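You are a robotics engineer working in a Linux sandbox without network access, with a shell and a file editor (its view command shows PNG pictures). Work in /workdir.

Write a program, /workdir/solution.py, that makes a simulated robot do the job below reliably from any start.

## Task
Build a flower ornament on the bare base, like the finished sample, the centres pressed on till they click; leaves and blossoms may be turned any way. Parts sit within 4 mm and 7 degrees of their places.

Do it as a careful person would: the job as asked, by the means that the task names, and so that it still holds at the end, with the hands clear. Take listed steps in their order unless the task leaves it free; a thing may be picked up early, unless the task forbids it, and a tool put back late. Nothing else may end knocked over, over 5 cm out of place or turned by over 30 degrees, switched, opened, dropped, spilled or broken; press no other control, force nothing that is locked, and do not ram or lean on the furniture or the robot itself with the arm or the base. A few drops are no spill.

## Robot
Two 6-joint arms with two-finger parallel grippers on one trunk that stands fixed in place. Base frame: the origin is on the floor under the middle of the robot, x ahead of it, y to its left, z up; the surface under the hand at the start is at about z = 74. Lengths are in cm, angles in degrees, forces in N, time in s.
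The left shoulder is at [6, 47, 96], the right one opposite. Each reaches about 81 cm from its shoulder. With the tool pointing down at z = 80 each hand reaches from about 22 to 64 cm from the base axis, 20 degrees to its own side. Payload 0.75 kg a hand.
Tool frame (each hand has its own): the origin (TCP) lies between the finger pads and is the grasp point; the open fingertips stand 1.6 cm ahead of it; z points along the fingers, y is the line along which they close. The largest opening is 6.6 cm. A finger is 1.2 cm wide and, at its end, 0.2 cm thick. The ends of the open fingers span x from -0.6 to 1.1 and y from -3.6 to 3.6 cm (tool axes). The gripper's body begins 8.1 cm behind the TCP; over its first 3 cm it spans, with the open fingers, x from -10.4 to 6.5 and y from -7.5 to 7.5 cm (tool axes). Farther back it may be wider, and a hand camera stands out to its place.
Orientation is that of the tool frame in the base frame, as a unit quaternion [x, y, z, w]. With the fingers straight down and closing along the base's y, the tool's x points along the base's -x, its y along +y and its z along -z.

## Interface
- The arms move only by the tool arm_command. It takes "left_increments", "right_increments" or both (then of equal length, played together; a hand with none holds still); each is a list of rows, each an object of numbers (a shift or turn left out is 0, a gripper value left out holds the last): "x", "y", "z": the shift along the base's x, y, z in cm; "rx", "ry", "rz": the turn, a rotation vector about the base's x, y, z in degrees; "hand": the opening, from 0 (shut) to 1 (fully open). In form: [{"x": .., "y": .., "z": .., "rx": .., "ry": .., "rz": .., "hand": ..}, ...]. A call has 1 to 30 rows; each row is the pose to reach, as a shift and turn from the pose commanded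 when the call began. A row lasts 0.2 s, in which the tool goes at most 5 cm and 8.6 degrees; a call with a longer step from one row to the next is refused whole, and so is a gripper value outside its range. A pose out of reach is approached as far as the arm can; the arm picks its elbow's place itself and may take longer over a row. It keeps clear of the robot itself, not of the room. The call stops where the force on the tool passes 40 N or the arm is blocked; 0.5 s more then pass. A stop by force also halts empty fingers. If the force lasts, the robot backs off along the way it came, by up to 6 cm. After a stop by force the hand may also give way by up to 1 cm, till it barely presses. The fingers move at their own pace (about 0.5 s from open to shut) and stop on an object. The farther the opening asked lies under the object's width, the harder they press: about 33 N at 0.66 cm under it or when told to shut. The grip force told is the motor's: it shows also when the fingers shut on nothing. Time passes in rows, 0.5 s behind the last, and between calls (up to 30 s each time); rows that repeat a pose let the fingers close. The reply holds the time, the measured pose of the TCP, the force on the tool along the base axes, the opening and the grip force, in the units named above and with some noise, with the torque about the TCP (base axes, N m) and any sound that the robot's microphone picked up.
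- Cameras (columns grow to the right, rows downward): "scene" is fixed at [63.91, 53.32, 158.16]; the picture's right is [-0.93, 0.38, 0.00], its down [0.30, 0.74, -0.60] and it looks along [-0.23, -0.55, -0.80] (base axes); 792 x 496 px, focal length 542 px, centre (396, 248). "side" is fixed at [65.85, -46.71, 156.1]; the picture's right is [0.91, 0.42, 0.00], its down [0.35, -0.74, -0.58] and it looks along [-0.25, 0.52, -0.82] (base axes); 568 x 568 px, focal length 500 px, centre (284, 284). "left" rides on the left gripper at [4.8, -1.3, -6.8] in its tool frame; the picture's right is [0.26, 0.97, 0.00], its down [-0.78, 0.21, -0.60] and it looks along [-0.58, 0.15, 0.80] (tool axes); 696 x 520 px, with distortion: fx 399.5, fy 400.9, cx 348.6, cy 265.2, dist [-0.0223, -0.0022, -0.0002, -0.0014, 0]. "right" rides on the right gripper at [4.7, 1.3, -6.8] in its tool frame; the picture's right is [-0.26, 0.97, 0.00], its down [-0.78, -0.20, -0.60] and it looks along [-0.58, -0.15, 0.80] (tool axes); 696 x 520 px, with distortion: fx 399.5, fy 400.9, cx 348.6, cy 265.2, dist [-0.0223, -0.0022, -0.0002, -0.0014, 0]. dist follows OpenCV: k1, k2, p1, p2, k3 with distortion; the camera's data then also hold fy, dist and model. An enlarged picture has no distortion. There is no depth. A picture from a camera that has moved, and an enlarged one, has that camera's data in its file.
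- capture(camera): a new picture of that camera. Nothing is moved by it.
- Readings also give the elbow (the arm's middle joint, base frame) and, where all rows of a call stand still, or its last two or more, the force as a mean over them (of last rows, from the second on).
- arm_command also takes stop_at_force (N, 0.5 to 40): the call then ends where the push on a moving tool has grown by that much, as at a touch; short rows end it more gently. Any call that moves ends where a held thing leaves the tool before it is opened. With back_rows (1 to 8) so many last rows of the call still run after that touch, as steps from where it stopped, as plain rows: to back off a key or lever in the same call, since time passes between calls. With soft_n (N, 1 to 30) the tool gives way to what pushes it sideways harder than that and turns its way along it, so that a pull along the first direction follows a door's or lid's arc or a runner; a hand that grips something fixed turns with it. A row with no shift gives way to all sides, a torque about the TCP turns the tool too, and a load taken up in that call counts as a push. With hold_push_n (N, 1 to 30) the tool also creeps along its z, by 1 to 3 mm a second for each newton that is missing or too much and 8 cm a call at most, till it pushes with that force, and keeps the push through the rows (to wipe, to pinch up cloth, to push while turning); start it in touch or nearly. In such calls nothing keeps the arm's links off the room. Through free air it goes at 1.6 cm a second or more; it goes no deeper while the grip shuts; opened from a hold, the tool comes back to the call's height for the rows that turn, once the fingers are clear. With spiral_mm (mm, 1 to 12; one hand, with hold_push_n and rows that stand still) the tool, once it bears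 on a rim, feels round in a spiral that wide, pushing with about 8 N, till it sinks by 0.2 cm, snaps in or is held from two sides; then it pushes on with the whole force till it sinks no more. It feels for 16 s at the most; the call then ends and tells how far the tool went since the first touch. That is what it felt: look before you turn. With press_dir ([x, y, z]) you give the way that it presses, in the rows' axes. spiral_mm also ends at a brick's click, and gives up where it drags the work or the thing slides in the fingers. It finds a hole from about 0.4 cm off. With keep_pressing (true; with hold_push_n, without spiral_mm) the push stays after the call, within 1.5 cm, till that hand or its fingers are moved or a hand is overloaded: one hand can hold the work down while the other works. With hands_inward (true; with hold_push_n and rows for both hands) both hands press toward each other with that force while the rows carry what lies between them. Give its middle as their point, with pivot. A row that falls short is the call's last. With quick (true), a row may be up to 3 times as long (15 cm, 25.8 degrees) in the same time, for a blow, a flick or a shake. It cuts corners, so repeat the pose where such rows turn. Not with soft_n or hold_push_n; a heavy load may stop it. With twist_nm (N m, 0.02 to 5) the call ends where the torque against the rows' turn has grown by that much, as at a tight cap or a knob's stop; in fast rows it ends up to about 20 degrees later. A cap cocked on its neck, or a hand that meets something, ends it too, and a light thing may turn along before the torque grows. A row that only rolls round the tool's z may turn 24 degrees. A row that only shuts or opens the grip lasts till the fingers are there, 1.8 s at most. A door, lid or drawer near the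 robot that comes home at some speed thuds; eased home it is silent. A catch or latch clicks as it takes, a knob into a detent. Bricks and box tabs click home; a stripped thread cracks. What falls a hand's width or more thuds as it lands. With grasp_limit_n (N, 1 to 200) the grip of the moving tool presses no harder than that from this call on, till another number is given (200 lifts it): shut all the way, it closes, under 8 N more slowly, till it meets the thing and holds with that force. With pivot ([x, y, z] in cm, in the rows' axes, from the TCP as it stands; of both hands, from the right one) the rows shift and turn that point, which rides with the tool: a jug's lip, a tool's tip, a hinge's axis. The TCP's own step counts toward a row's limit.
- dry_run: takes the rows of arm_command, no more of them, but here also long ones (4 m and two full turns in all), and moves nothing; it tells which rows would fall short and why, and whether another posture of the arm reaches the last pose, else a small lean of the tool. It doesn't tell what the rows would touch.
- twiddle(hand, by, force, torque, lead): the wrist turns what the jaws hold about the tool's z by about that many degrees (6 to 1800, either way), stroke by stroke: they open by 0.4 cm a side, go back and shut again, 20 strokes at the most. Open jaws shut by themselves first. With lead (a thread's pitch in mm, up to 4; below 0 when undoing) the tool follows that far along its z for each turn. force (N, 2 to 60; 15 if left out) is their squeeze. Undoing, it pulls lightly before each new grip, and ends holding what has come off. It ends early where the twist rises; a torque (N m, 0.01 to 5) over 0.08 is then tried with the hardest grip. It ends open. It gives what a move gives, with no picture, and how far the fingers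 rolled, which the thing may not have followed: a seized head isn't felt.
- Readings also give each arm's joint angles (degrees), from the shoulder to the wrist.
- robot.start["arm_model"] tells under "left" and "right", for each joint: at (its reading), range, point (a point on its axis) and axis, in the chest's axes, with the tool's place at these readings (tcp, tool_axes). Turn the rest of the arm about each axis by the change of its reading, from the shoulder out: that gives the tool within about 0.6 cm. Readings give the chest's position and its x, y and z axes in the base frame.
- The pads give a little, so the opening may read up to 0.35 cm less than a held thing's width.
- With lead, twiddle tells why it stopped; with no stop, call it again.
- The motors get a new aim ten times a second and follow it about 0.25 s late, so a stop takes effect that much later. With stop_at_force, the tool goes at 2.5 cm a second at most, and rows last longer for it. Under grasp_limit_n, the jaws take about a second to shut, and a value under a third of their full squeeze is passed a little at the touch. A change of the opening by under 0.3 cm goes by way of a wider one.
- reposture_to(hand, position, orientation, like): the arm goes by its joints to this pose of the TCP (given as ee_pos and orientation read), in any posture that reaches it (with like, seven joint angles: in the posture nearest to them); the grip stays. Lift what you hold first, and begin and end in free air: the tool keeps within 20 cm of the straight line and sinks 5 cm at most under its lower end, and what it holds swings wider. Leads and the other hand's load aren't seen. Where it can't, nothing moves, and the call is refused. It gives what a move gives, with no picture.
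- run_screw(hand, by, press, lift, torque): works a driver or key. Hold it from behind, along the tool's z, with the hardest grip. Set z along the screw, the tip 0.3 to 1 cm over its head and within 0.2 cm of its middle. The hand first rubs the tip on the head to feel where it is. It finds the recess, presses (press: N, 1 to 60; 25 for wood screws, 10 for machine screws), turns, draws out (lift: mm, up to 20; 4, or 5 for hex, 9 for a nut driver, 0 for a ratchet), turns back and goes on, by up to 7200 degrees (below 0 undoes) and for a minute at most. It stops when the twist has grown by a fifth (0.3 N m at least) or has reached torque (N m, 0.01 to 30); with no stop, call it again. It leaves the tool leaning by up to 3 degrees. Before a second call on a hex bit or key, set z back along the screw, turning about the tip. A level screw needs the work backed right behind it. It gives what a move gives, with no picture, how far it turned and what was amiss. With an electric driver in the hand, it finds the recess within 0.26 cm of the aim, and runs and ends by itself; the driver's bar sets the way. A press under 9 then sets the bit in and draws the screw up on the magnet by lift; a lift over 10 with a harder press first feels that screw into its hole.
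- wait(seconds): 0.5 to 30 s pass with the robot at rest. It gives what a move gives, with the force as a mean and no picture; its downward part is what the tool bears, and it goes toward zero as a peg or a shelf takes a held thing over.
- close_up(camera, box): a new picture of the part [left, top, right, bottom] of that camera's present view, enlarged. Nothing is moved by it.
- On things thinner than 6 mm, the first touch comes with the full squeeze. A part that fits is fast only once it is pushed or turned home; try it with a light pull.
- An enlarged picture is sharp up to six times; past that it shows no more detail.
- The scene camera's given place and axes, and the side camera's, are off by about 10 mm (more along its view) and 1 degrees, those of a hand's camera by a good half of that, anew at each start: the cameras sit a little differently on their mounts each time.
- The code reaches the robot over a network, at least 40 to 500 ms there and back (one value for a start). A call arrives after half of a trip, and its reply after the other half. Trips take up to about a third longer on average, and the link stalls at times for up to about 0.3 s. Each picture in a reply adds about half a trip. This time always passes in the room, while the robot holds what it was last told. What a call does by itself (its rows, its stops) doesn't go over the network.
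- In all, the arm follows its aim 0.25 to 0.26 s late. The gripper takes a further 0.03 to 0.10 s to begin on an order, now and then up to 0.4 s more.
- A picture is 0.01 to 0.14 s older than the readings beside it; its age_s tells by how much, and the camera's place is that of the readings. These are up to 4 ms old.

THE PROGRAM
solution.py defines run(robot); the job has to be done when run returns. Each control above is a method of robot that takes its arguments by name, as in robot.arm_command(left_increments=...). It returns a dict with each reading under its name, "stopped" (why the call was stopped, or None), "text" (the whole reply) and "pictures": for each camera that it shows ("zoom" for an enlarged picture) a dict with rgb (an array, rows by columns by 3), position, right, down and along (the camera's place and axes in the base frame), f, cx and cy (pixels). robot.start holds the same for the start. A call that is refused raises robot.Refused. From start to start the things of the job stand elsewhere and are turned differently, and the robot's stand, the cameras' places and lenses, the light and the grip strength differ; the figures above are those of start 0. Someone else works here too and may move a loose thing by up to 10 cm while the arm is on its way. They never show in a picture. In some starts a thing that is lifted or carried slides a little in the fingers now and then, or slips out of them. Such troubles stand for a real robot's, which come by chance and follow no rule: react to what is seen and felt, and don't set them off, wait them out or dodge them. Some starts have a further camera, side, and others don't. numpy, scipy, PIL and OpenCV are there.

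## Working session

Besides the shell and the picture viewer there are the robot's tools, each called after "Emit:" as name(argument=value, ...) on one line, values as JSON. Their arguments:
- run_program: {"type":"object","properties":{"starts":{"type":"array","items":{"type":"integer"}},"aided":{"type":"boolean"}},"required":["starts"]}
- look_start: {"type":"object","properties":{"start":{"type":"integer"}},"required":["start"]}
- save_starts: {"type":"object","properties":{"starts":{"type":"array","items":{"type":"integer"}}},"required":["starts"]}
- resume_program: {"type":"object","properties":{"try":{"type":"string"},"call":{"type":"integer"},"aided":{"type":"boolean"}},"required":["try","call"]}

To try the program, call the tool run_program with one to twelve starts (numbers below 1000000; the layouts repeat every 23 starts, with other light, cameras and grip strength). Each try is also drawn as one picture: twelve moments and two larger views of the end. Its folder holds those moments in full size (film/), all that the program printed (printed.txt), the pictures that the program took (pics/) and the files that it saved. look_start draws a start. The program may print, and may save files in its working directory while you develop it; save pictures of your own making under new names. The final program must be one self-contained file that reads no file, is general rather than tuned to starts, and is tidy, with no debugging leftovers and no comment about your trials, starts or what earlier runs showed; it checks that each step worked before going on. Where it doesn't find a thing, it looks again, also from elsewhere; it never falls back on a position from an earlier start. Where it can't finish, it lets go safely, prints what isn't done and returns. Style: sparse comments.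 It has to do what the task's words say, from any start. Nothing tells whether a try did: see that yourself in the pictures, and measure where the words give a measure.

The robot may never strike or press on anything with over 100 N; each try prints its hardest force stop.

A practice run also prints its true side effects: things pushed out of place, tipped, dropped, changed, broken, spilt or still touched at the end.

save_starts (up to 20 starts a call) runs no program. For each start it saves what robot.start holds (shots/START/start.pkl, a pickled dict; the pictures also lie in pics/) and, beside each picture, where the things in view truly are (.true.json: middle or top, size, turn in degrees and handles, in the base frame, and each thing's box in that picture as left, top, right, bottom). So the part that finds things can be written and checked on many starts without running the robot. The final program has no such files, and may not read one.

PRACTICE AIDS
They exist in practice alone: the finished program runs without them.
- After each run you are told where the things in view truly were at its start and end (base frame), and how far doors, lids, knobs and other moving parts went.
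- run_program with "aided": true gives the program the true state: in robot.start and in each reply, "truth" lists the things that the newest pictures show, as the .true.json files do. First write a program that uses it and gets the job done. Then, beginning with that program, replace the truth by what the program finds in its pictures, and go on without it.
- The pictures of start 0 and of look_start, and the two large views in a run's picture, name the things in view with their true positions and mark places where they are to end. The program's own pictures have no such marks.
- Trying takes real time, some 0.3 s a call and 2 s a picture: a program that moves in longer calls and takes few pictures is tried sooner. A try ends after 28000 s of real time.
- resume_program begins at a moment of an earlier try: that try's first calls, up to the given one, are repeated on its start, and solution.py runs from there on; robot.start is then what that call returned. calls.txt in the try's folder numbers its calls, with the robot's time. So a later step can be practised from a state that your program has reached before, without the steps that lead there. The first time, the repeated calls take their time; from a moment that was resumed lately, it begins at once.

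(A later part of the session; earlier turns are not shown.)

```bash
cd /workdir && cat src/50_finding.py src/55_bench.py
```

```text
# ---------------------------------------------------------------- finding things in a view

def table_grid(step, far=78.0):
    x, y = np.meshgrid(np.arange(15, far, step), np.arange(-45, 45, step), indexing="ij")
    return np.stack([x, y, np.full(x.shape, TABLE)], -1)


def laid_out(view, image, points):
    """What a picture shows at a grid of points, and which of them it has in view."""
    uv, depth = view.project(points)
    seen = view.inside(uv, 2) & (depth > 3)
    return pick_pixels(image, uv) * seen, seen


def peaks(score, least, apart, most):
    score, found = score.copy(), []
    while len(found) < most and score.max() > least:
        i, j = np.unravel_index(np.argmax(score), score.shape)
        found.append((i, j))
        cv2.circle(score, (int(j), int(i)), int(apart), -1.0, -1)
    return found


def frame_mean(values, seen, inner, outer):
    """The mean of what is seen between two squares round each cell, with these half widths in cells."""
    def total(layer, half):
        return cv2.boxFilter(np.float32(layer), -1, (2 * half + 1,) * 2, normalize=False, borderType=cv2.BORDER_CONSTANT) if half else 0
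    area = (2 * outer + 1) ** 2 - (inner > 0) * (2 * inner + 1) ** 2
    return (total(values * seen, outer) - total(values * seen, inner)) / np.maximum(total(seen, outer) - total(seen, inner), 0.5 * area)


def bar_guesses(view, colour, length, width, height):
    """Rough poses of the long things of this colour and size that lie in a view, clear of its blockers."""
    step = 0.5 if width > 4 else 0.25
    grid, n = table_grid(step, 98) + 0.65 * height * UP, int((length / 2 + 4) / step)
    like = laid_out(view, view.likeness(colour), grid)[0]
    eye, lit = view.camera.T[:3, 3], like > 0.2
    like[lit] *= ~hidden(view, None, grid[lit] + (eye - grid[lit]) * BASE_TOP / (eye[2] - TABLE))
    around, yaws, scores = np.moveaxis(np.mgrid[-n:n + 1, -n:n + 1], 0, -1) * step, np.arange(0, 180, 5), []
    for yaw in yaws:
        out = (np.abs(around @ yawed(yaw)[:2, :2]) - [length / 2, width / 2]).max(-1)
        top, rim = out < 0, (out > 2 * step) & (out < 6 * step)
        scores.append(cv2.filter2D(like, -1, np.float32(top / top.sum() - 0.7 * rim / rim.sum()), borderType=cv2.BORDER_CONSTANT))
    best, score, found = np.argmax(scores, 0), np.max(scores, 0), []
    while score.max() > 0.25 and len(found) < 3:
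        k = np.unravel_index(np.argmax(score), score.shape)
        found.append(pose([*grid[k][:2], TABLE], yawed(yaws[best[k]])))
        score[np.all(np.abs(apply(inverse(found[-1]), grid)[..., :2]) < [0.85 * length, max(width, 3)], -1)] = 0
    return found


def slab_guesses(view):
    view = copy.copy(view)
    view.blockers = []
    return bar_guesses(view, "clay", *BASE.block)


def on_table(T):
    return pose([*T[:2, 3], TABLE], yawed(heading(T[:3, 0])))


def colour_at(view, image, points):
    values, seen = laid_out(view, image, np.asarray(points)[None])
    return float(values.sum() / max(seen.sum(), 1))


def hole_darkness(view, T):
    spots = np.vstack([ring(0.25, BASE_TOP, *hole, n=6) for hole, _, _ in FLOWERS])
    return -colour_at(view, np.log(view.rgb.max(2) + 0.02), apply(T, spots))


def bloom(view, T):
    """How much of the finished flowers shows on a slab at this pose."""
    return np.mean([colour_at(view, view.likeness(colour), apply(T, ring(1.9, FOOT + length - 1, *hole)))
                    for hole, length, colour in FLOWERS if colour != "white"])


def spots_of(view, kind, colour, length):
    """Poses on the table where the colour stands out in a patch of the part's size."""
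    if length:
        return bar_guesses(view, colour, length, 1.2, 1.1)
    inner, outer = {"blossom": (7, 13), "leaf": (4, 11), "heart": (5, 11), "centre": (2, 7)}[kind]
    grid = table_grid(0.25) + 0.7 * UP
    like, seen = laid_out(view, view.likeness(colour), grid)
    rays = grid - view.camera.T[:3, 3]
    far = np.linalg.norm(rays, axis=2)
    seen &= (rays[..., 2] < -0.3 * far) & (view.f > 4 * far)

    def contrast(layer):
        return frame_mean(layer, seen, 0, inner) - frame_mean(layer, seen, outer, outer + 3)

    if colour == "white":
        light = np.log(laid_out(view, view.rgb.min(2), grid)[0] + 0.02) + 0.7
        lit_around = np.max([np.roll(frame_mean(light, seen, 0, 3), np.int32(17 * toward(a)[:2]), (0, 1)) for a in range(0, 360, 45)], 0)
        score = (frame_mean(like, seen, 0, inner) > 0.4) * (1.5 * contrast(light) + frame_mean(light, seen, 0, inner) - lit_around)
    else:
        score = contrast(like)
    return [pose(grid[k] - 0.7 * UP) for k in peaks(score * seen, 0.33, outer, 3 if kind == "blossom" else 8)]


def stem_spots(views):
    """Places where most views show something green and upright."""
    grid, votes, count = table_grid(0.25), 0, 0.4
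    for view in views:
        levels = [laid_out(view, view.likeness("green"), grid + z * UP) for z in np.linspace(BASE_TOP + 0.5, 8.3, 5)]
        seen = np.all([s for _, s in levels], 0)
        votes, count = votes + seen * np.mean([like for like, _ in levels], 0) ** 2, count + seen
        view.cache.clear()
    return [grid[k] for k in peaks(cv2.GaussianBlur(np.float32(votes / count), (0, 0), 1.5), 0.3, 13, 12)]


def varied(options, count):
    """Of (worth, direction, thing), a few things of high worth whose directions differ."""
    chosen = []
    while options and len(chosen) < count:
        _, taken, best = max(options, key=lambda option: option[0])
        chosen.append(best)
        options = [(worth * (1 - 0.8 * np.exp(-(wrap(side - taken, 180) / 20) ** 2)), side, thing)
                   for worth, side, thing in options if thing is not best]
    return chosen


def views_round(views, spot):
    """A few views that show a stem at this spot large, and from different sides."""
    options = []
    for view in views:
        uv, depth = view.project(spot + np.outer([BASE_TOP, 16], UP))
        if view.inside(uv, 5).all() and depth.min() > 5:
            options.append((flat(uv[0] - uv[1]) ** 0.5, heading(spot - view.camera.T[:3, 3]), view))
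    return varied(options, 5)


def all_turns(part):
    return np.arange(-PERIOD[part.kind] / 2, PERIOD[part.kind] / 2, 12) if PERIOD[part.kind] else (0,)


def mean_agreement(views, body, around=None):
    """The agreement over several views, and the longest stretch of outline that one of them shows."""
    shares, lengths = np.transpose([agreement(view, body, around) for view in views])
    return float(shares @ lengths / (lengths.sum() + 1e-6)), float(lengths.max())


def likelihood(view, part):
    """How sure it is that a view shows this part just here, from 0 to 1."""
    share, length = agreement(view, part)
    if part.kind == "centre":
        top = apply(part.T, np.vstack([ring(0.2, 1.3, n=4), ring(0.7, 1.1, n=8)]))
        share *= ramp(colour_at(view, np.maximum(view.likeness("yellow"), view.likeness("glare")), top), 0.5, 0.9)
    return share * min(1, length / (4 * part.shape.radius))


def attitudes(kind):
    """How a part may lie after a fall."""
    if kind == "stem":
        return [yawed(end) @ turn([0, np.radians(lean), 0]) for end in (0, 180) for lean in (88, 73, 103)]
    leans, step = ((90,), 15) if kind == "centre" else ((25, 50, 75), 45)
    return [np.eye(3)] + [turn(np.radians(lean) * toward(a)) for lean in leans for a in range(0, 360, step)]


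def recognise(view, sort, poses):
    """The part that fits best near one of these poses, with its score; lying flat is taken to be likelier."""
    parts = [Part(*sort, T) for T in poses]
    values = {part: scan(view, part, 1.3, all_turns(part)) - 0.1 * part.awry for part in parts}
    for part in sorted(parts, key=values.get)[-4:]:
        if values[part] > 0.3:
            fit([(view, part)], (0.5, 0.4)[:2 * part.awry] + (0.3, 0.2, 0.12, 0.08))
            px = view.f / view.project(part.middle)[1]
            part.score = likelihood(view, part) * min(1, 0.5 + px / 22) * (1 - 0.07 * part.awry)
    part = max(parts, key=lambda part: part.score)  #D
    log("  spot", part, part.middle, heading(part.T[:3, 0]), angle_between(part.T[:3, 2], UP), view.f / view.project(part.middle)[1], part.score)  #D
    return max(parts, key=lambda part: part.score)


# ---------------------------------------------------------------- what is on the table

SURE = 0.8
KIT = {**{("blossom", colour, None): 1 for _, _, colour in FLOWERS}, **{("heart", colour, None): 1 for _, colour in HEARTS},
       ("leaf", "green", None): len(FLOWERS), ("centre", "yellow", None): len(FLOWERS), **{("stem", "green", n): 1 for n in LENGTHS}}


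class Bench:
    """The cameras, the arms, and all that is known of the things on the table."""

    def __init__(self, robot):
        self.robot, self.lenses = robot, robot.start["pictures"]
        self.arms = [Arm(robot, hand) for hand in HANDS]
        self.gain = {name: white_balance(picture) for name, picture in self.lenses.items()}
        self.fixed = {name: Body(camera_pose(p), doubt(1.2, 1.2)) for name, p in self.lenses.items() if name not in HANDS}
        self.lookouts = {arm: lookouts(arm) for arm in self.arms}
        self.base, self.rack, self.stand = None, None, Body(pose([0, 0, 77.3]), shape=STAND)
        self.pegs, self.sample, self.parts, self.slots = [], [], [], {}
        # spots examined in this search; places where a close look found nothing; where parts fell; where one was missed last
        self.tried, self.misses, self.falls, self.last_seen = [], [], [], None
        self.setbacks = []

    def other(self, arm):
        return self.arms[arm is self.arms[0]]

    def loose(self):
        return [part for part in self.parts if part.parent is None]

    def things(self):
        return [body for body in (self.stand, self.base, self.rack) if body] + self.pegs + self.sample + self.parts

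    def setback(self, part, arm, tool):
        """How much it counts against this pose of the tool that like ones have failed on the part."""
        return sum(0.9 * np.exp(-(angle_between(tool[:3, 1], then[:3, 1]) / 18) ** 2) for sort, who, then in self.setbacks
                   if sort == part.sort and who is arm and flat(tool[:3, 3] - then[:3, 3]) < 3.5)

    def look(self, eye, points=None):
        """A view from an arm or from a fixed camera, enlarged on these points."""
        riding = isinstance(eye, Arm)
        name = eye.hand if riding else eye
        lens = self.lenses[name]
        size = np.array(lens["rgb"].shape[1::-1])
        low, width = np.zeros(2), size
        if points is not None:
            local = apply(inverse(eye.T @ eye.mount if riding else self.fixed[eye].T), points)
            uv = [lens["cx"], lens["cy"]] + lens["f"] * local[:, :2] / np.maximum(local[:, 2:], 1)
            uv = np.clip(uv, 0, size)
            width = np.clip((np.ptp(uv, axis=0) / size).max(), 1 / 6, 1) * size
            low = np.clip((uv.min(0) + uv.max(0) - width) / 2, 0, size - width)
        picture = self.robot.close_up(camera=name, box=[int(v) for v in (*low, *(low + width))])["pictures"]["zoom"]
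        blockers = self.blockers()
        return View(picture, Body(eye.mount, None, eye.frame) if riding else self.fixed[eye], self.gain[name], blockers)

    def blockers(self):
        arms = [body for arm in self.arms for body in arm.bodies()]
        return arms + [Twin(body) if any(body is arm.held for arm in self.arms) else body for body in self.things()]

    # moving

    def room(self, arm, opening=None, without=(), alone=False, other_also_at=(), finished=False):
        other, bodies = self.other(arm), self.things() + (ornament(self.base.T)[1:] if finished else [])
        bodies = [body for body in bodies if body is not arm.held and body not in without]
        balls = np.zeros((0, 4)) if alone else np.vstack([arm_balls(other, q, 1.0) for q in (other.joints, *other_also_at)])
        load = None if arm.held is None or arm.held in without else arm.held.shape.balls.copy()
        if load is not None:
            load[:, :3] = apply(arm.held.local, load[:, :3])
        return Room(arm, bodies, balls, arm.opening if opening is None else opening, load)

    def go(self, arm, joints, opening=None, rest=0):
        """Follows a free way to a posture, and a new one from wherever the arm falls short; tells whether it got there."""
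        for _ in range(3):
            way = self.room(arm, max(arm.opening, opening or 0)).route(arm.joints, joints)
            if way is None:
                break
            with contextlib.suppress(FellShort):
                arm.follow([q for via in way for q in (via, via)] + [joints], opening, rest)
                return True
        return False

    def travel(self, arm, joints, opening=None):
        """Takes an arm to a posture, clear of all things; the other arm makes way if it has to."""
        self.make_way(arm, [joints])
        if not self.go(arm, joints, opening, rest=2):
            self.park(self.other(arm))
            if not self.go(arm, joints, opening, rest=2):
                raise Failed(f"there is no free way for the {arm.hand} arm")

    def make_way(self, arm, postures):
        """Parks the other arm if it stands near one of these postures."""
        other = self.other(arm)
        mine, others = np.vstack([arm_balls(arm, q, 0) for q in postures]), arm_balls(other, other.joints, 0)
        if (np.linalg.norm(mine[:, None, :3] - others[:, :3], axis=2) - mine[:, 3:] - others[:, 3]).min() < 2.5:
            self.park(other)

    def park(self, arm):
        home = rest_posture(arm)
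        if np.abs(arm.joints - home).max() > 0.15 and not self.go(arm, home):
            raise Failed(f"there is no free way back for the {arm.hand} arm")

    # finding the base, and learning the arms' errors from it

    def fit_slab(self, eye, guess):
        """A slab of the base's size, fitted to an enlarged view."""
        view = self.look(eye, apply(guess, BASE.cloud * [1.3, 1.8, 1]))
        view.camera, view.blockers = Body(view.camera.T), []
        slab = Body(guess, doubt((2, 2, 0.05 if self.base else 1), (0.2, 0.2, 6) if self.base else (1.2, 1.2, 6)), None, BASE, "clay")
        scan(view, slab, 3, range(-9, 10, 3))
        fit([(view, slab)], (1, 0.6, 0.4, 0.25, 0.15))
        return view, slab

    def find_base(self, views):
        """Tells the bare base from the sample by its flowers, and its front from its back by its holes."""
        about, slabs = pose(R=yawed(180)), []
        for eye, wide in views:
            for guess in slab_guesses(wide):
                view, slab = self.fit_slab(eye, guess)
                flowers, T = max(((bloom(wide, T), T) for T in (slab.T, slab.T @ about)), key=lambda pair: pair[0])
                if flowers < 0.3:
                    slab.local = slab.prior = max(slab.T, slab.T @ about, key=lambda T: hole_darkness(view, T))
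                    fit([(view, slab)], (0.25, 0.15, 0.1))
                    T = slab.T
                share, length = agreement(view, slab)
                slabs.append((share * min(length, 80), flowers, on_table(T)))
< truncated lines 299-351 >
...d(view.picture)
                views.append((view, arm, arm.read, arm.q))
                if self.register(view, doubt(2, 4), 6 if good < 3 else 2.5):
                    calibration.add_view(arm, view.camera)
                    good += 1
                view.cache.clear()
                if len(pictures) % 4 == 0:
                    share, camera = fit_fingers(arm, pictures, arm.opening)
                    log("  fingers", share)  #D
                    if share > 0.5:
                        calibration.add_fingers(arm, camera)
                if good:
                    calibration.solve()
                    self.set_base(calibration.base)
                if good >= 7 and len(pictures) % 4 == 0 and arm in calibration.fingers:
                    break
            log("fix", np.degrees(arm.fix[:10]), arm.fix[10:13], np.degrees(arm.fix[13:]))  #D
            self.park(arm)
            if good < 4:
                raise Failed(f"the {arm.hand} camera did not make out the base")
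        for view, arm, read, q in views:
            frame = Body(arm.true(read, q))
            view.camera, view.blockers = Body(arm.mount, None, frame), [Body(np.eye(4), None, frame, gripper(arm.opening))]
        return [view for view, *_ in views]

    # finding the loose parts

    def floor(self, place):
        """The height of what a part would lie on at a place; None on the sample."""
        if self.sample and covers(self.sample[0], place, 0.5):
            return None
        return TABLE + BASE_TOP * any(covers(block, place) for block in (self.base, self.rack) if block)

    def has_fallen(self, sort, place):
        return any(what == sort and (sort[0] == "stem" or flat(where - place) < 30) for what, where in self.falls)

    def rivals(self, sort, place):
        """The known parts that a find at a place would have to be instead of."""
        return [p for p in self.loose() if flat(p.middle - place) < 1.6 + 0.5 * p.shape.radius
                and (p.sort == sort or not (p.length or self.has_fallen(sort, place)))]

    def lacking(self, least=SURE):
        """The sorts of the kit that are not all known as surely as this."""
        known = [p.sort for p in self.parts if p.score > least or p.parent]
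        return [sort for sort, count in KIT.items() if count > known.count(sort)]

    def plain(self, view):
        """The view with its camera held fast, and only the arms and the tall things in its way."""
        view = copy.copy(view)
        view.camera = Body(view.camera.T)
        low = [p for p in self.loose() if not p.length or p.fallen]
        view.blockers = [b for b in view.blockers if b.shape.balls.size == 0] + [b for b in self.things() if b not in low]
        return view

    def poses_at(self, view, sort, spot):
        """How a part that shows at a spot may lie: flat on the table or, after a fall, anyhow and on the base or the rack too."""
        kind, _, length = sort
        shape, fallen, uv = SHAPES[length or kind], self.has_fallen(sort, spot[:3, 3]), view.project(spot[:3, 3] + 0.7 * UP)[0]
        poses = []
        for R, level in itertools.product(attitudes(kind), (TABLE, TABLE + BASE_TOP)) if fallen else [(np.eye(3), TABLE)]:
            R = spot[:3, :3] @ R
            middle = view.on_plane(uv, apply(resting(shape, level * UP, R), shape.middle)[2])
            if self.floor(middle) == level and not hidden(view, None, middle[None])[0]:
                poses.append(resting(shape, np.r_[middle[:2], level], R))
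        return poses

    def examine(self, view, sort, poses):
        part = recognise(view, sort, poses)
        part.score *= 0.75 ** sum(what == sort and flat(where - part.middle) < 1 for what, where in self.misses)
        part.fallen = self.has_fallen(sort, part.middle)
        return part

    def detect(self, view):
        """Adds the lacking parts that a view shows lying."""
        view = self.plain(view)
        for sort in self.lacking():
            for spot in spots_of(view, *sort) if sort[0] != "stem" or sort in dict(self.falls) else ():
                place = spot[:3, 3]
                px = view.f / view.project(place)[1]
                tried = sum(what == sort and flat(where - place) < 1.5 and px < 1.4 * then for what, where, then in self.tried)
                poses = self.poses_at(view, sort, spot) if tried < 3 and all(p.score <= SURE for p in self.rivals(sort, place)) else []
                if poses:
                    self.tried.append((sort, place, px))
                    part = self.examine(view, sort, poses)
                    near = self.rivals(sort, part.middle)
                    if part.score > max([0.5] + [p.score for p in near]):
                        self.parts = [p for p in self.parts if p not in near] + [part]
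        view.cache.clear()

    def confirm(self):
        """Takes a closer look at the doubtful parts, and drops those that are more than the kit has."""
        for part in [p for p in self.loose() if not p.length and p.score <= SURE and p.sort in self.lacking()]:
            place, scores = part.middle, []
            for eye in self.fixed:
                if part.score <= SURE and not hidden(View(self.lenses[eye], self.fixed[eye], 1, self.blockers()), part, place[None])[0]:
                    view = self.plain(self.look(eye, place + corners(-4 * np.ones(3), 4 * np.ones(3))))
                    closer = self.examine(view, part.sort, [part.T])
                    show("confirm", view, [closer])  #D
                    scores.append(closer.score)
                    part.score = max(scores)
        for sort, count in KIT.items():
            ranked = sorted((p for p in self.parts if p.sort == sort), key=lambda p: -p.score - bool(p.parent))
            self.parts = [p for p in self.parts if p not in ranked[count:] and (p.score > 0.4 or p.parent)]

    def detect_stems(self, views):
        """Adds the stems that the views show standing, in the rack or in the base."""
        lengths = [n for n in LENGTHS if not any(p.length == n and p.parent for p in self.parts)]
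        found = []
        for spot in stem_spots(views):
            if self.floor(spot) is None or any(p.length and p.parent and flat(p.T[:3, 3] - spot) < 2.5 for p in self.parts):
                continue
            best = [copy.copy(view) for view in views_round(views, spot)]
            for view in best:
                view.camera = Body(view.camera.T, doubt(0.1, 0.1))
                view.blockers = [Body(pose(spot), shape=SOCKET), self.base] + [b for b in view.blockers if b.shape.balls.size == 0]
            for length in lengths if best else ():
                stem = Part("stem", "green", length, pose(spot + FOOT * UP))
                fit([(view, stem) for view in best], (0.5, 0.3, 0.2, 0.1))
                stem.score = sum(mean_agreement(best, stem, around)[0] for around in (None, apply(stem.T, length * UP))) / 2
                log("  stem", spot, length, stem.T[:2, 3], stem.score, len(best))  #D
                found += [stem] * (stem.score > 0.45)
            for view in best:
                view.cache.clear()
        stems, known = [], [p for p in self.loose() if p.length]
        for stem in sorted(found, key=lambda s: -s.score) + known:
            if not any(p.length == stem.length or flat(p.middle - stem.middle) < 2.5 for p in stems):
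                stems.append(stem)
        self.parts = [p for p in self.parts if p not in known] + stems
        self.place_rack([p for p in stems if p in found and not covers(self.base, p.middle)])

    def find_stems(self, views):
        """Where these views leave a stem in doubt, the hands look at it from more sides."""
        self.detect_stems(views)
        doubtful = [p.T[:3, 3] for p in self.loose() if p.length and not p.fallen and p.score < SURE]
        if doubtful:
            place, options = np.mean(doubtful, 0), []
            for arm in self.arms:
                room = self.room(arm, alone=True)
                for joints, camera in self.lookouts[arm]:
                    seen, far = in_sight(camera, place + corners(np.array([-3, -3, 2]), np.array([3, 3, 15])))
                    if seen.all() and room.clearance(joints) > 3:
                        options.append((1 / far.mean(), heading(place - camera[:3, 3]), (arm, joints)))
            for arm, joints in varied(options, 4):
                self.travel(arm, joints)
                views = views + [self.look(arm)]
            self.detect_stems(views)

    def place_rack(self, stems):
        """The rack is known by the stems that stand in it."""
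        places = np.reshape([p.T[:3, 3] for p in stems], (-1, 3))
        shifts = [apply(inverse(self.rack.T), p.T[:3, 3]) - self.slots[p.length] for p in stems if p.length in self.slots]
        if len(stems) > max(1, len(self.slots)) or len(stems) == len(LENGTHS):
            along = heading(places[0] - max(places, key=lambda p: flat(p - places[0])))
            self.rack = Body(on_table(pose(places.mean(0), yawed(along))), shape=RACK)
            self.slots = {p.length: apply(inverse(self.rack.T), p.T[:3, 3]) for p in stems}
        elif len(shifts) > 1 and np.ptp(shifts, axis=0).max() < 2:
            self.rack.local = on_table(self.rack.T @ pose(np.mean(shifts, 0)))

    def tiles(self, near):
        """Enlarged views that together cover the table, as far as the fixed cameras see it."""
        for x, y in sorted(itertools.product((32, 61), (-28, 0, 28)), key=lambda tile: flat(tile - near[:2])):
            for name in self.fixed:
                yield self.look(name, np.array([(x + i * 18, y + j * 17.5, TABLE) for i in (-1, 1) for j in (-1, 1)]))

    def sweep(self, near):
        """Views of the hand cameras that cover the table twice over, beginning around a place."""
        spots = table_grid(2.5, 72).reshape(-1, 3) + UP
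        spots = spots[np.abs(spots[:, 1]) < 44]
        worth = 0.15 + np.exp(-(np.linalg.norm(spots - near, axis=1) / 14) ** 2)
        options = [(arm, joints, *in_sight(camera, spots)) for arm in self.arms for joints, camera in self.lookouts[arm]]
        for _ in range(16):
            gains = [worth @ (seen * ramp(far, 55, 32)) for _, _, seen, far in options]
            arm, joints, seen, far = options.pop(int(np.argmax(gains)))
            if self.room(arm, alone=True).clearance(joints) > 3:
                self.travel(arm, joints)
                view = self.look(arm)
                worth[seen & (far < 45) & ~hidden(view, None, spots)] *= 0.2
                yield view

    def search(self, near, found):
        """Looks over the table, with the fixed cameras and then from the hands, till what is wanted is found."""
        self.tried = []
        for arm in self.arms:
            self.park(arm)
        if any(kind == "stem" for kind, _, _ in self.lacking(0)):
            views = [self.look(name) for name in self.fixed] + list(itertools.islice(self.sweep(near), 6))
            self.find_stems(views)
            for view in views:
                self.detect(view)
        for view in () if found() else itertools.chain(self.tiles(near), self.sweep(near)):
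            self.detect(view)
            if found():
                break
        for arm in self.arms:
            self.park(arm)
        self.confirm()

    def complete(self):
        return not self.lacking(0) and all(kind == "stem" for kind, _, _ in self.lacking(0.7))

    def survey(self):
        for arm in self.arms:
            self.park(arm)
        self.base, self.parts, self.tried = None, [], []
        wide = [(name, self.look(name)) for name in self.fixed]
        T = self.find_base(wide)
        for arm in self.arms * 2:
            if T is None:
                self.travel(arm, base_lookouts(self.lookouts[arm], pose([50, 0, TABLE]))[1 + len(wide)])
                wide.append((arm, self.look(arm)))
                T = self.find_base(wide[-1:])
                self.park(arm)
        if T is None:
            raise Failed("the bare base was not found")
        self.set_base(T)
        views = self.calibrate()
        for name in self.fixed:
            view = self.look(name, apply(self.base.T, BASE.cloud * [1.4, 2, 1]))
            if self.register(view, doubt(1.2, 1.2), 5):
                self.fixed[name].local = view.camera.T
        self.find_stems(views + [view for eye, view in wide if eye in self.fixed])
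        for view in views:
            self.detect(view)
        for arm in self.arms:
            self.park(arm)
        self.confirm()
        if not self.complete():
            self.search(self.base.T[:3, 3], self.complete)


def ornament(T):
    """The bodies of a finished ornament at this pose."""
    bodies = [Body(T, shape=BASE)] + [Body(T @ pose([*peg, BASE_TOP]), shape=SHAPES["heart"]) for peg, _ in HEARTS]
    for hole, length, _ in FLOWERS:
        bodies.append(Body(T @ pose([*hole, FOOT]), shape=SHAPES[length]))
        bodies += [Body(T @ pose([*hole, FOOT + length - down]), shape=SHAPES[kind])
                   for kind, down in (("blossom", COLLAR), ("blossom", SHOULDER), ("centre", SHOULDER - BLOSSOM_HEIGHT))]
    return bodies


def lookouts(arm):
    """Postures high over the table, each with its camera's pose."""
    found = []
    for far, side, height, tilt, turned in itertools.product(range(26, 70, 8), range(-10, 101, 12), (97, 104),
                                                             (-20, 0, 20, 40), (-35, 0, 35)):
        azimuth = arm.kin.side * side
        place = arm.kin.shoulder * [1, 1, 0] + far * toward(azimuth) + height * UP
        if place[0] < 18 or place[0] > 60 or abs(place[1]) > 45:
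            continue
        T = pose(place, tool_axes(azimuth + turned, tilt))
        joints = arm.kin.solve(T)
        if ease(arm.kin, joints) > -1.2:
            found.append((joints, T @ arm.mount))
    return found


def in_sight(camera, points):
    """Which points a hand camera shows, clear of its own hand, and how far off they are."""
    local = apply(inverse(camera), points)
    x, y = (local[..., k] / np.maximum(local[..., 2], 0.1) for k in (0, 1))
    return (np.abs(x) < 0.82) & (y > -0.6) & (y < 0.1), np.linalg.norm(local, axis=-1)


def base_lookouts(postures, base):
    """Postures that show the base and differ as much as they can, in batches of four that are quick to visit."""
    points, pool = apply(base, BASE.cloud), []
    for joints, camera in postures:
        seen, far = in_sight(camera, points)
        if seen.mean() > 0.7 and far.mean() < 46:
            pool.append(joints)
    chosen = [min(pool, key=lambda q: np.abs(q - np.mean(pool, 0)).sum())]
    while len(chosen) < 12:
        chosen.append(max(pool, key=lambda q: min(np.linalg.norm((q - c) * [2, 2, 2, 1, 1, 0.5]) for c in chosen)))
    tour = chosen[:1]
    for batch in (chosen[1:8], chosen[8:]):
        while batch:
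            tour.append(batch.pop(int(np.argmin([np.abs(q - tour[-1]).max() for q in batch]))))
    return tour
```

```bash
cd /workdir && cat src/60_planning.py; cat src/45_space.py
```

```text
# ---------------------------------------------------------------- choosing how to hold and to place

PAD = np.array([0.55, 0, 1.35])
FINGER_ENDS = np.array([(0.92, 0, 1.66), (-0.08, 0, 1.66)])
NEVER = -50.0
Way = collections.namedtuple("Way", "merit arm hold tilt to")
Drag = collections.namedtuple("Drag", "merit arm along tilt shift")


def ranked(ways):
    return sorted((way for way in ways if way.merit > NEVER), key=lambda way: -way.merit)


def best_merit(ways):
    return max([NEVER] + [way.merit for way in ways])


class Seat:
    """A place for a part: its pose on the base, on a stem's seat or on the table, how far it slides on, and how far in a close fit."""

    def __init__(self, kind, colour, on, local, travel, length=None):
        self.kind, self.colour, self.on, self.local, self.travel, self.length = kind, colour, on, local, travel, length
        self.part, self.after, self.firm, self.turns = None, None, False, kind != "heart" and on is not None
        self.rim = travel - SHOULDER * (kind == "leaf" and on is not None)

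    @property
    def host(self):
        return self.on.part if isinstance(self.on, Seat) else self.on

    @property
    def T(self):
        return self.local if self.on is None else (self.host or self.on).T @ self.local

    def takes(self, part):
        return part.seat is None and part.sort == (self.kind, self.colour, self.length)

    def __str__(self):
        if isinstance(self.on, Seat):
            return f"the {self.kind} on {self.on}"
        return f"the {self.length} cm stem" if self.length else f"the {self.colour} {self.kind}"


def seats_on(base):
    seats = [Seat("heart", colour, base, pose([*peg, BASE_TOP]), PEG_TOP - BASE_TOP) for peg, colour in HEARTS]
    for hole, length, colour in FLOWERS:
        stem = Seat("stem", "green", base, pose([*hole, FOOT]), BASE_TOP - FOOT, length)
        seats += [stem, Seat("leaf", "green", stem, pose([0, 0, length - COLLAR]), COLLAR),
                  Seat("blossom", colour, stem, pose([0, 0, length - SHOULDER]), SHOULDER),
                  Seat("centre", "yellow", stem, pose([0, 0, length - SHOULDER + BLOSSOM_HEIGHT]), SHOULDER - BLOSSOM_HEIGHT)]
        for before, seat in zip(seats[-4:], seats[-3:]):
            seat.after = before
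    return seats


def holds(part):
    """Ways to take hold: the direction of approach in the part's frame, where along it the pads touch, and a merit."""
    if part.kind == "blossom":
        return [(36 * k, 0.57 * (-1) ** k, 0.0) for k in range(10)]
    if part.kind == "leaf":
        askew = {0: 0.0, 14: -0.15, 27: -0.7, 40: -1.3, 55: -2.2, 70: -2.2, 90: -1.5}
        return sorted({((end + side * off) % 360, 0.0, askew[off]) for end in (0, 180) for side in (1, -1) for off in askew})
    if part.kind == "heart":
        lobes = [(end + 11 * k, 0.64 * np.sign(end), -0.6 * abs(k)) for end in (90, -90) for k in range(-2, 3)]
        flanks = [(along + 14 * k, -0.39 * np.sign(along), -0.8 * abs(k)) for along in (42, 138, -42, -138) for k in (0, 1, -1)]
        return lobes + flanks + [(along, -0.7 * np.sign(along), -2.0) for along in (16, 164, -16, -164)]
    return [(along, 0.0, 0.0) for along in range(0, 360, 12)]


def tilts(part, finely=False):
    """How the fingers may lean against the part's axis, each with its merit."""
    best, span, usual = (40, 45, (15, 27, 38, 47, 55, 63, 72, 82)) if part.length else (24, 24, (0, 10, 19, 26, 32, 37, 42, 48))
    return [(tilt, -min(2.0, ((tilt - best) / span) ** 2)) for tilt in (range(-8, 86, 4 if part.awry else 1) if finely else usual)]


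def grasp(part, hold, tilt, high=1.0):
    """The tool's pose in the part's frame, and the width between the fingers; leaning fingers may grip high, to clear more."""
    along, at, _ = hold
    R = tool_axes(along, tilt)
    if part.length:
        return pose((part.length - 3.7) * UP - R @ PAD, R), 1.17
    across = np.vstack(part.shape.pieces) @ R[:, 1]
    at += 0.3 * ramp(tilt, 5, 35) if part.kind == "leaf" else 0.12 * ramp(tilt, 30, 42)
    place = at * toward(along) + (across.max() + across.min()) / 2 * R[:, 1] - R @ PAD
    low, more = {"centre": (0.38, 0.12 + 0.22 * ramp(tilt, 41, 45)), "heart": (0.35, 0.23),
                 "blossom": (0.25, 0.2), "leaf": (0.16, 0.1)}[part.kind]
    place[2] = low + more * high * (part.kind == "centre" or ramp(tilt, 33, 41)) - (FINGER_ENDS @ R[2]).min()
    return pose(place, R), float(np.ptp(across))


def hook(part, along, tilt):
    """The tool's pose in the part's frame, with a corner of the shut fingertips in its hole."""
    R = tool_axes(along, tilt)
    return pose(part.shape.holes[0].mean(0) - 0.3 * UP - R @ FINGER_ENDS[0], R)


def opening_for(width):
    return min(6.6, width + 1.4)


def merit(room, T, near=None):
    """How good a pose is to work in: 0 at best, under NEVER where it will not do."""
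    joints = room.arm.kin.solve(T, near)
    comfort = ease(room.arm.kin, joints)
    if comfort < NEVER:
        return comfort
    gap = room.clearance(joints, working=True)
    return -99.0 if gap < -0.15 else comfort - 2.5 * ramp(gap, 1.3, 0.1) ** 2 - 4 * ramp(gap, 0.1, -0.15)


def lookout_over(room, T):
    """A posture back from a grasp, from which the hand camera shows the part and the way to it is free."""
    along, kin = toward(heading(T[:3, 1]) - 90), room.arm.kin
    slope, near = np.degrees(np.arctan2(-T[2, 2], T[:3, 2] @ along)) - 36, kin.solve(T)
    for more, far in ((22, 7.5), (36, 7.5), (10, 7.5), (48, 7.5), (30, 5.0), (55, 5.0)):
        rise = np.radians(slope + more)
        back = far * (np.sin(rise) * UP - np.cos(rise) * along)
        path = (kin.solve(shifted(T, share * back + (1 - share) * 2.2 * UP), near) for share in (1, 0.66, 0.33))
        if all(ease(kin, joints, 0) > NEVER and room.clearance(joints) > least for joints, least in zip(path, (0.8, 0.4, 0.2))):
            return kin.solve(shifted(T, back), near)


class Planner:
    """Weighs the ways in which one part can be taken to its seat."""

    def __init__(self, bench, part, seat):
        self.bench, self.part, self.seat = bench, part, seat
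        self.rooms, self.grasps = {}, {}

    def grasp(self, hold, tilt):
        if (hold, tilt) not in self.grasps:
            self.grasps[hold, tilt] = grasp(self.part, hold, tilt)
        return self.grasps[hold, tilt]

    def room(self, arm, width, seat=None, finished=False):
        key = (arm, round(width, 1), seat if seat and seat.on else None, finished)
        if key not in self.rooms:
            without = [self.part] + own_bodies(self.bench, seat)
            self.rooms[key] = self.bench.room(arm, opening_for(width), without, alone=True, finished=finished)
        return self.rooms[key]

    def taking(self, arm, hold, tilt, T, finished):
        """The merit of a hold on the part at a pose, as things stand or with the ornament finished."""
        inside, width = self.grasp(hold, tilt)
        room = self.room(arm, width, None, finished)
        value = merit(room, T @ inside)
        if value > NEVER:
            value = min(value, *(merit(room, shifted(T @ inside, up * UP)) for up in (1.5, 3)))
        if value < NEVER or lookout_over(room, T @ inside) is None:
            return -99.0
        return value - self.bench.setback(self.part, arm, T @ inside) - 4 * abs((T @ inside)[2, 1])

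    def putting(self, arm, hold, tilt, seat):
        inside, width = self.grasp(hold, tilt)
        return placement(self.room(arm, width, seat), inside, seat)[0]

    def takings(self, finished=False, finely=False):
        """For each arm and tilt, the best few holds on the part where it is; the best of all first."""
        ways = []
        for arm, (tilt, liking) in itertools.product(self.bench.arms, tilts(self.part, finely or self.part.awry)):
            found = [(self.taking(arm, hold, tilt, self.part.T, finished) + hold[2] + liking, hold) for hold in holds(self.part)]
            found = sorted(found, reverse=True)[:6 if self.part.kind == "heart" else 1]
            ways += [Way(value, arm, hold, tilt, None) for value, hold in found]
        return ranked(ways) if best_merit(ways) > -4.5 or finely or finished or self.part.awry else self.takings(finely=True)

    def direct(self, takings):
        return ranked(Way(way.merit + self.putting(way.arm, way.hold, way.tilt, self.seat), *way[1:4], self.seat) for way in takings)

    def ways(self, to_seat=True):
        """Ways to the seat, or to a stop on the way there; the best first."""
        takings = self.takings()
        ways = self.direct(takings) if to_seat else []
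        if best_merit(ways) > -3.2:
            return ways
        return (self.drags(best_merit(takings)) if best_merit(takings) < -3.2 else []) or ranked(ways + self.relays(takings))

    def drags(self, to_beat):
        """Ways to draw the part along the table by its hole, to where it is easier to take."""
        part, ways = self.part, []
        if not part.shape.holes or part.awry or part.T[2, 3] > TABLE + 1:
            return ways
        place, others = part.T[:3, 3], balls_of([body for body in self.bench.things() if body is not part])
        nearest = min(self.bench.arms, key=lambda arm: flat(place - arm.kin.shoulder))
        for veer, far in itertools.product(range(-60, 61, 30), (2.0, 3.5, 5.0)):
            shift = -far * toward(radial(nearest, place) + veer)
            if segment_distance(others[:, :3] * [1, 1, 0], place * [1, 1, 0], (place + shift) * [1, 1, 0]).min() < part.shape.radius + 1.2:
                continue
            hooks = ranked(self.hooking(arm, radial(arm, place) + side - heading(part.T[:3, 0]), tilt, shift) for arm in self.bench.arms
                           for side, tilt in itertools.product(range(-24, 25, 12), range(26, 55, 2)))
            then = max(self.taking(arm, hold, tilt, shifted(part.T, shift), False) + hold[2] + liking for arm in self.bench.arms
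                       for tilt, liking in tilts(part) for hold in holds(part)) if hooks else NEVER
            ways += [way._replace(merit=then + 0.3 * way.merit) for way in hooks[:1] if then + 0.3 * way.merit > to_beat]
        return ranked(ways)

    def hooking(self, arm, along, tilt, shift):
        room, tool = self.room(arm, 0.0), self.part.T @ hook(self.part, along, tilt)
        value = min(merit(room, shifted(tool, step)) for step in (0 * UP, 3 * UP, shift / 2, shift, shift + 3 * UP))
        if value > NEVER and lookout_over(room, tool) is None:
            value = -99.0
        return Drag(value - self.bench.setback(self.part, arm, tool), arm, along, tilt, shift)

    def relays(self, takings):
        last = ranked(Way(self.putting(arm, hold, tilt, self.seat) + hold[2] + liking, arm, hold, tilt, self.seat)
                      for arm in self.bench.arms for tilt, liking in tilts(self.part)
                      for hold in holds(self.part)[:1 if self.seat.turns else None])[:4]
        ways = []
        for stop in self.stops() if last and takings else ():
            there = ranked(Way(way.merit + self.putting(way.arm, way.hold, way.tilt, stop), *way[1:4], stop) for way in takings[:10])
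            if there:
                on = max(way.merit + self.taking(way.arm, hold, way.tilt, stop.T, stop.on is None) + hold[2] * self.seat.turns
                         for way in last for hold in (holds(self.part) if self.seat.turns else [way.hold]))
                ways.append(there[0]._replace(merit=0.6 * (there[0].merit + on) - 2.2 if on > NEVER else on))
        return ranked(ways)

    def stops(self):
        """Places to put the part down on the way: empty holes for a stem, free spots on the table for the others."""
        bench, part = self.bench, self.part
        if part.length:
            stems = [p.T[:3, 3] for p in bench.parts if p.length]
            stops = [Seat("stem", "green", bench.base, pose([*hole, FOOT]), BASE_TOP - FOOT, part.length)
                     for hole, n, _ in FLOWERS if n != part.length]
            return [stop for stop in stops if min(flat(stop.T[:3, 3] - at) for at in stems) > 2]
        turns = {"heart": range(0, 360, 20), "leaf": range(0, 180, 15), "blossom": (0, 12, 24), "centre": (0,)}[part.kind]
        stops = [Seat(part.kind, part.colour, None, pose(spot, yawed(yaw)), 0.0) for spot in free_spots(bench, part) for yaw in turns]
        for stop in stops:
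            stop.turns = part.kind == "centre"
        return stops


def free_spots(bench, part, count=6):
    """The roomiest places on the table for a part, handy to both arms."""
    balls = balls_of([body for body in bench.things() if body is not part])
    grid = table_grid(1.0).reshape(-1, 3)
    grid = np.array([p for p in grid if 22 < p[0] < 58 and abs(p[1]) < 25 and bench.floor(p) == TABLE])
    gap = np.array([(np.linalg.norm(balls[:, :2] - spot[:2], axis=1) - balls[:, 3]).min() for spot in grid]) - min(part.shape.radius, 3)
    far = np.linalg.norm((grid[:, :2] - [30, 0]) * [0.7, 1], axis=1)
    worth = np.where(gap > min(1, gap.max() - 1), np.minimum(gap, 3.5) - 0.1 * far, -99)
    spots = []
    while len(spots) < count and worth.max() > NEVER:
        spots.append(grid[np.argmax(worth)])
        worth[np.linalg.norm(grid - spots[-1], axis=1) < 7] = -99
    return spots


def own_bodies(bench, seat):
    """What the fingers straddle or just clear, by design, when they work at a seat."""
    if seat is None or seat.on is None:
        return []
    if seat.kind == "heart":
        return [min(bench.pegs, key=lambda peg: flat(peg.T[:3, 3] - seat.T[:3, 3]))]
    return [p for p in bench.parts if p is seat.host or (p.parent is seat.host and seat.host is not bench.base and seat.host)]


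def placement(room, inside, seat):
    """The merit of the best turn for a part on its seat, and that turn; inside is the tool's pose in the part's frame."""
    T, best = seat.T, (-99.0, 0.0)
    natural = radial(room.arm, T[:3, 3]) + 90 - heading((T @ inside)[:3, 1])
    for yaw in natural + np.arange(-72, 73, 9) if seat.turns else (0.0,):
        tool = T @ pose(R=yawed(yaw)) @ inside
        value = merit(room, tool)
        if value > best[0]:
            near = room.arm.kin.solve(tool)
            value = min([value] + [merit(room, shifted(tool, up * UP), near) for up in (seat.travel / 2 + 0.5, seat.travel + 2)])
            best = max(best, (value, yaw))
    return best


# ---------------------------------------------------------------- keeping clear

class Part(Body):
    """A piece of the kit. Its parent is nothing while it is loose, a hand while it is held, else what it sits on."""

    def __init__(self, kind, colour, length, T):
        super().__init__(T, None, None, SHAPES[length or kind], colour)
        self.kind, self.length, self.sort = kind, length, (kind, colour, length)
        self.score, self.seat, self.handy, self.fallen = 0.0, None, False, False
        self.unsure(0.6)

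    def __str__(self):
        return f"the {self.length} cm stem" if self.length else f"the {self.colour} {self.kind}"

    @property
    def awry(self):
        return self.T[2, 2] < 0.99

    @property
    def middle(self):
        return apply(self.T, self.shape.middle)

    def unsure(self, shift):
        """Lets the next fit move the part along what it stands on, or freely if it has fallen."""
        turning = 10 if PERIOD[self.kind] else 0.1
        if self.awry or self.fallen:
            self.assume(self.local, doubt(shift, (10, 10, turning), self.shape.middle))
        else:
            self.assume(self.local, doubt((shift, shift, 0.07), (0.5, 0.5, turning)))


def resting(shape, place, R):
    """The pose of a shape that lies at a place, turned so."""
    return pose(place - R @ shape.middle * [1, 1, 0] - (shape.cloud @ R[2]).min() * UP, R)


def covers(block, points, margin=0.0):
    """Which points lie over or under a block."""
    return np.all(np.abs(apply(inverse(block.T), points)[..., :2]) < np.array(block.shape.block[:2]) / 2 + margin, -1)


def balls_of(bodies):
    return np.vstack([[0, 0, 0, 0.0]] + [np.column_stack([apply(b.T, b.shape.balls[:, :3]), b.shape.balls[:, 3]]) for b in bodies])


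def arm_balls(arm, joints, room):
    tool, points, _ = arm.kin.frames(joints)
    hand = ([(0, y, -9.2, 3.2) for y in (-5.5, -2, 2, 5.5)] + [(x, 0, -10.3, 3.0) for x in (-5, -8.5)] + [(4.7, 0, -7.3, 2.4)]
            + [(0, 0, z, 4.0) for z in (-13.5, -17, -20.5)]
            + [(0.3, s * (arm.opening / 2 + 0.55 * r), z, r) for s in (1, -1)
               for z, r in ((1, 0.7), (-0.4, 1.2), (-2.4, 1.9), (-5.2, 2.8))])
    hand = np.array(hand)
    links = np.vstack([np.linspace(points[1], points[2], 6), np.linspace(points[2], points[3], 7)])
    return np.vstack([np.column_stack([apply(tool, hand[:, :3]), hand[:, 3] + room]),
                      np.column_stack([links, np.full(len(links), 4.5 + room)])])


def segment_distance(points, a, b):
    t = np.clip((points - a) @ (b - a) / ((b - a) @ (b - a)), 0, 1)
    return np.linalg.norm(points - a - t[:, None] * (b - a), axis=1)


class Room:
    """What one arm has to keep clear of, with its fingers so far open and this load (balls in the tool frame)."""

    def __init__(self, arm, bodies, more_balls, opening, load=None):
        self.arm, self.balls, self.load = arm, np.vstack([balls_of(bodies), more_balls]), load
        low, high, self.pad = hand_boxes(opening, arm.kin.side)
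        self.middle, self.half = (low + high)[:, None] / 2, (high - low)[:, None] / 2
        self.corners = corners(low, high).reshape(-1, 3)
        blocks = [body for body in bodies if body.shape.block]
        self.sizes = np.array([body.shape.block for body in blocks])[:, None] / 2
        self.blocks = np.array([inverse(body.T @ pose(body.shape.block[2] / 2 * UP)) for body in blocks])

    def over(self, points):
        """How far each point is from the table and the blocks."""
        local = points @ self.blocks[:, :3, :3].transpose(0, 2, 1) + self.blocks[:, None, :3, 3]
        return np.minimum((np.abs(local) - self.sizes).max(2).min(0), points[:, 2] - TABLE)

    def clearance(self, joints, working=False):
        """The least distance to anything; working fingers may come right down to the table and the blocks."""
        tool, points, _ = self.arm.kin.frames(joints)
        local = apply(inverse(tool), self.balls[:, :3])
        near = ((local - [0, 0, -8]) ** 2).sum(1) < 400
        local, radius = local[near], self.balls[near, 3]
        out = np.maximum(np.abs(local - self.middle) - self.half, 0)
        gaps = (np.sqrt((out * out).sum(2)) - radius).min(1, initial=9)
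        floor = self.over(apply(tool, self.corners)).reshape(-1, 8).min(1)
        floor[-1] += 0.35  # the camera is a cube that turns a flat side down
        if working:
            floor[:8] = 4 * floor[:8] + 0.8
        least = [5.0, (np.minimum(gaps, floor) - self.pad).min(),
                 (segment_distance(self.balls[:, :3], points[2], points[3]) - self.balls[:, 3]).min() - 5]
        if self.load is not None:
            least.append((np.linalg.norm(local - self.load[:, None, :3], axis=2) - radius - self.load[:, 3:]).min(initial=9))
            least.append((self.over(apply(tool, self.load[:, :3])) - self.load[:, 3]).min())
        return float(min(least))

    def free(self, a, b, start, goal):
        """Whether the way between two postures is clear; less room is asked near the ends of the whole route."""
        n = int(np.abs(b - a) @ [55, 50, 45, 15, 20, 10] / 1.8) + 2
        for i in sorted(range(1, n + 1), key=lambda i: -(i & -i)):
            joints = a + (b - a) * i / n
            place = self.arm.kin.forward(joints)[:3, 3]
            wanted = min([2.2] + [room - 0.3 + 0.12 * np.linalg.norm(place - end) for end, room in (start, goal)])
            if self.clearance(joints) < wanted:
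                return False
        return True

    def way_out(self, joints):
        """Small steps of single joints that lead up and away from what is close."""
        kin, path = self.arm.kin, [joints]
        steps = np.vstack([np.eye(6), -np.eye(6), np.zeros(6)]) * [0.02, 0.02, 0.025, 0.05, 0.04, 0.06]

        def worth(q):
            return 0.3 * kin.forward(q)[2, 3] - 4 * np.exp(-self.clearance(q)) + 0.1 * ease(kin, q, 0)

        while len(path) < 20 and (len(path) < 6 or self.clearance(path[-1]) < 3):
            path.append(max(path[-1] + steps, key=worth))
        return path[1:]

    def route(self, a, b):
        """Postures to pass between a and b, or None."""
        way = self.plain_route(a, b)
        if way is None:
            out, back = self.way_out(a), self.way_out(b)[::-1]
            between = self.plain_route(out[-1], back[0])
            way = None if between is None else out + between + back
        return way

    def plain_route(self, a, b):
        kin = self.arm.kin
        ends = [(kin.forward(q)[:3, 3], self.clearance(q)) for q in (a, b)]

        def raised(q, up, back):
            T = kin.forward(q)
            wrist = T[:3, 3] - kin.hand * T[:3, 2] - kin.shoulder
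            for more in (0, 3, 6, 10):
                higher = kin.solve(shifted(T, up * UP - (back + more) * toward(heading(wrist))), q)
                if higher is not None and ease(kin, higher, 0) > -3:
                    return higher if np.abs(higher - q)[3] < 0.6 else np.r_[higher[:3], q[3:]]

        ways = [(0, 0), (4, 0), (8, 0), (13, 0), (6, 6), (19, 3), (13, 12), (25, 8), (3, 10)]
        first, last = ([q if way == (0, 0) else raised(q, *way) for way in ways] for q in (a, b))
        first = [q for q in first if q is a or (q is not None and self.free(a, q, *ends))]
        last = [q for q in last if q is b or (q is not None and self.free(q, b, *ends))]
        pairs = sorted(itertools.product(first, last), key=lambda p: np.abs(p[0] - a)[:3].sum() + np.abs(p[1] - b)[:3].sum())
        for p, q in pairs:
            if self.free(p, q, *ends):
                return [via for via in (p, q) if via is not a and via is not b]
        home = rest_posture(self.arm)
        p = next((q for q in first if self.free(q, home, *ends)), None)
        q = next((q for q in last if self.free(home, q, *ends)), None)
        return None if p is None or q is None else [via for via in (p, home, q) if via is not a and via is not b]


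def ease(kin, joints, least_bend=11.0):
    """0 for a comfortable posture, less for one near the end of reach or with a stretched or twisted wrist."""
    if joints is None or np.any(joints < kin.limits[:, 0]) or np.any(joints > kin.limits[:, 1]):
        return -99.0
    elbow, roll, bend = np.degrees([joints[2] - kin.kink, abs(joints[3]), abs(joints[4])])
    if elbow < 16 or bend < least_bend or roll > 115 or abs(joints[5]) > 2.9:
        return -99.0
    return -(2.5 * ramp(elbow, 50, 16) ** 2 + 0.6 * ramp(roll, 25, 100) + ramp(bend, 2 * least_bend + 1, least_bend)
             + 0.8 * ramp(elbow, 125, 160))


def radial(arm, point):
    return heading(np.asarray(point) - arm.kin.shoulder)


def rest_posture(arm):
    place = arm.kin.shoulder + [17, 9 * arm.kin.side, 11]
    return arm.kin.solve(pose(place, tool_axes(radial(arm, place), 5)))
```

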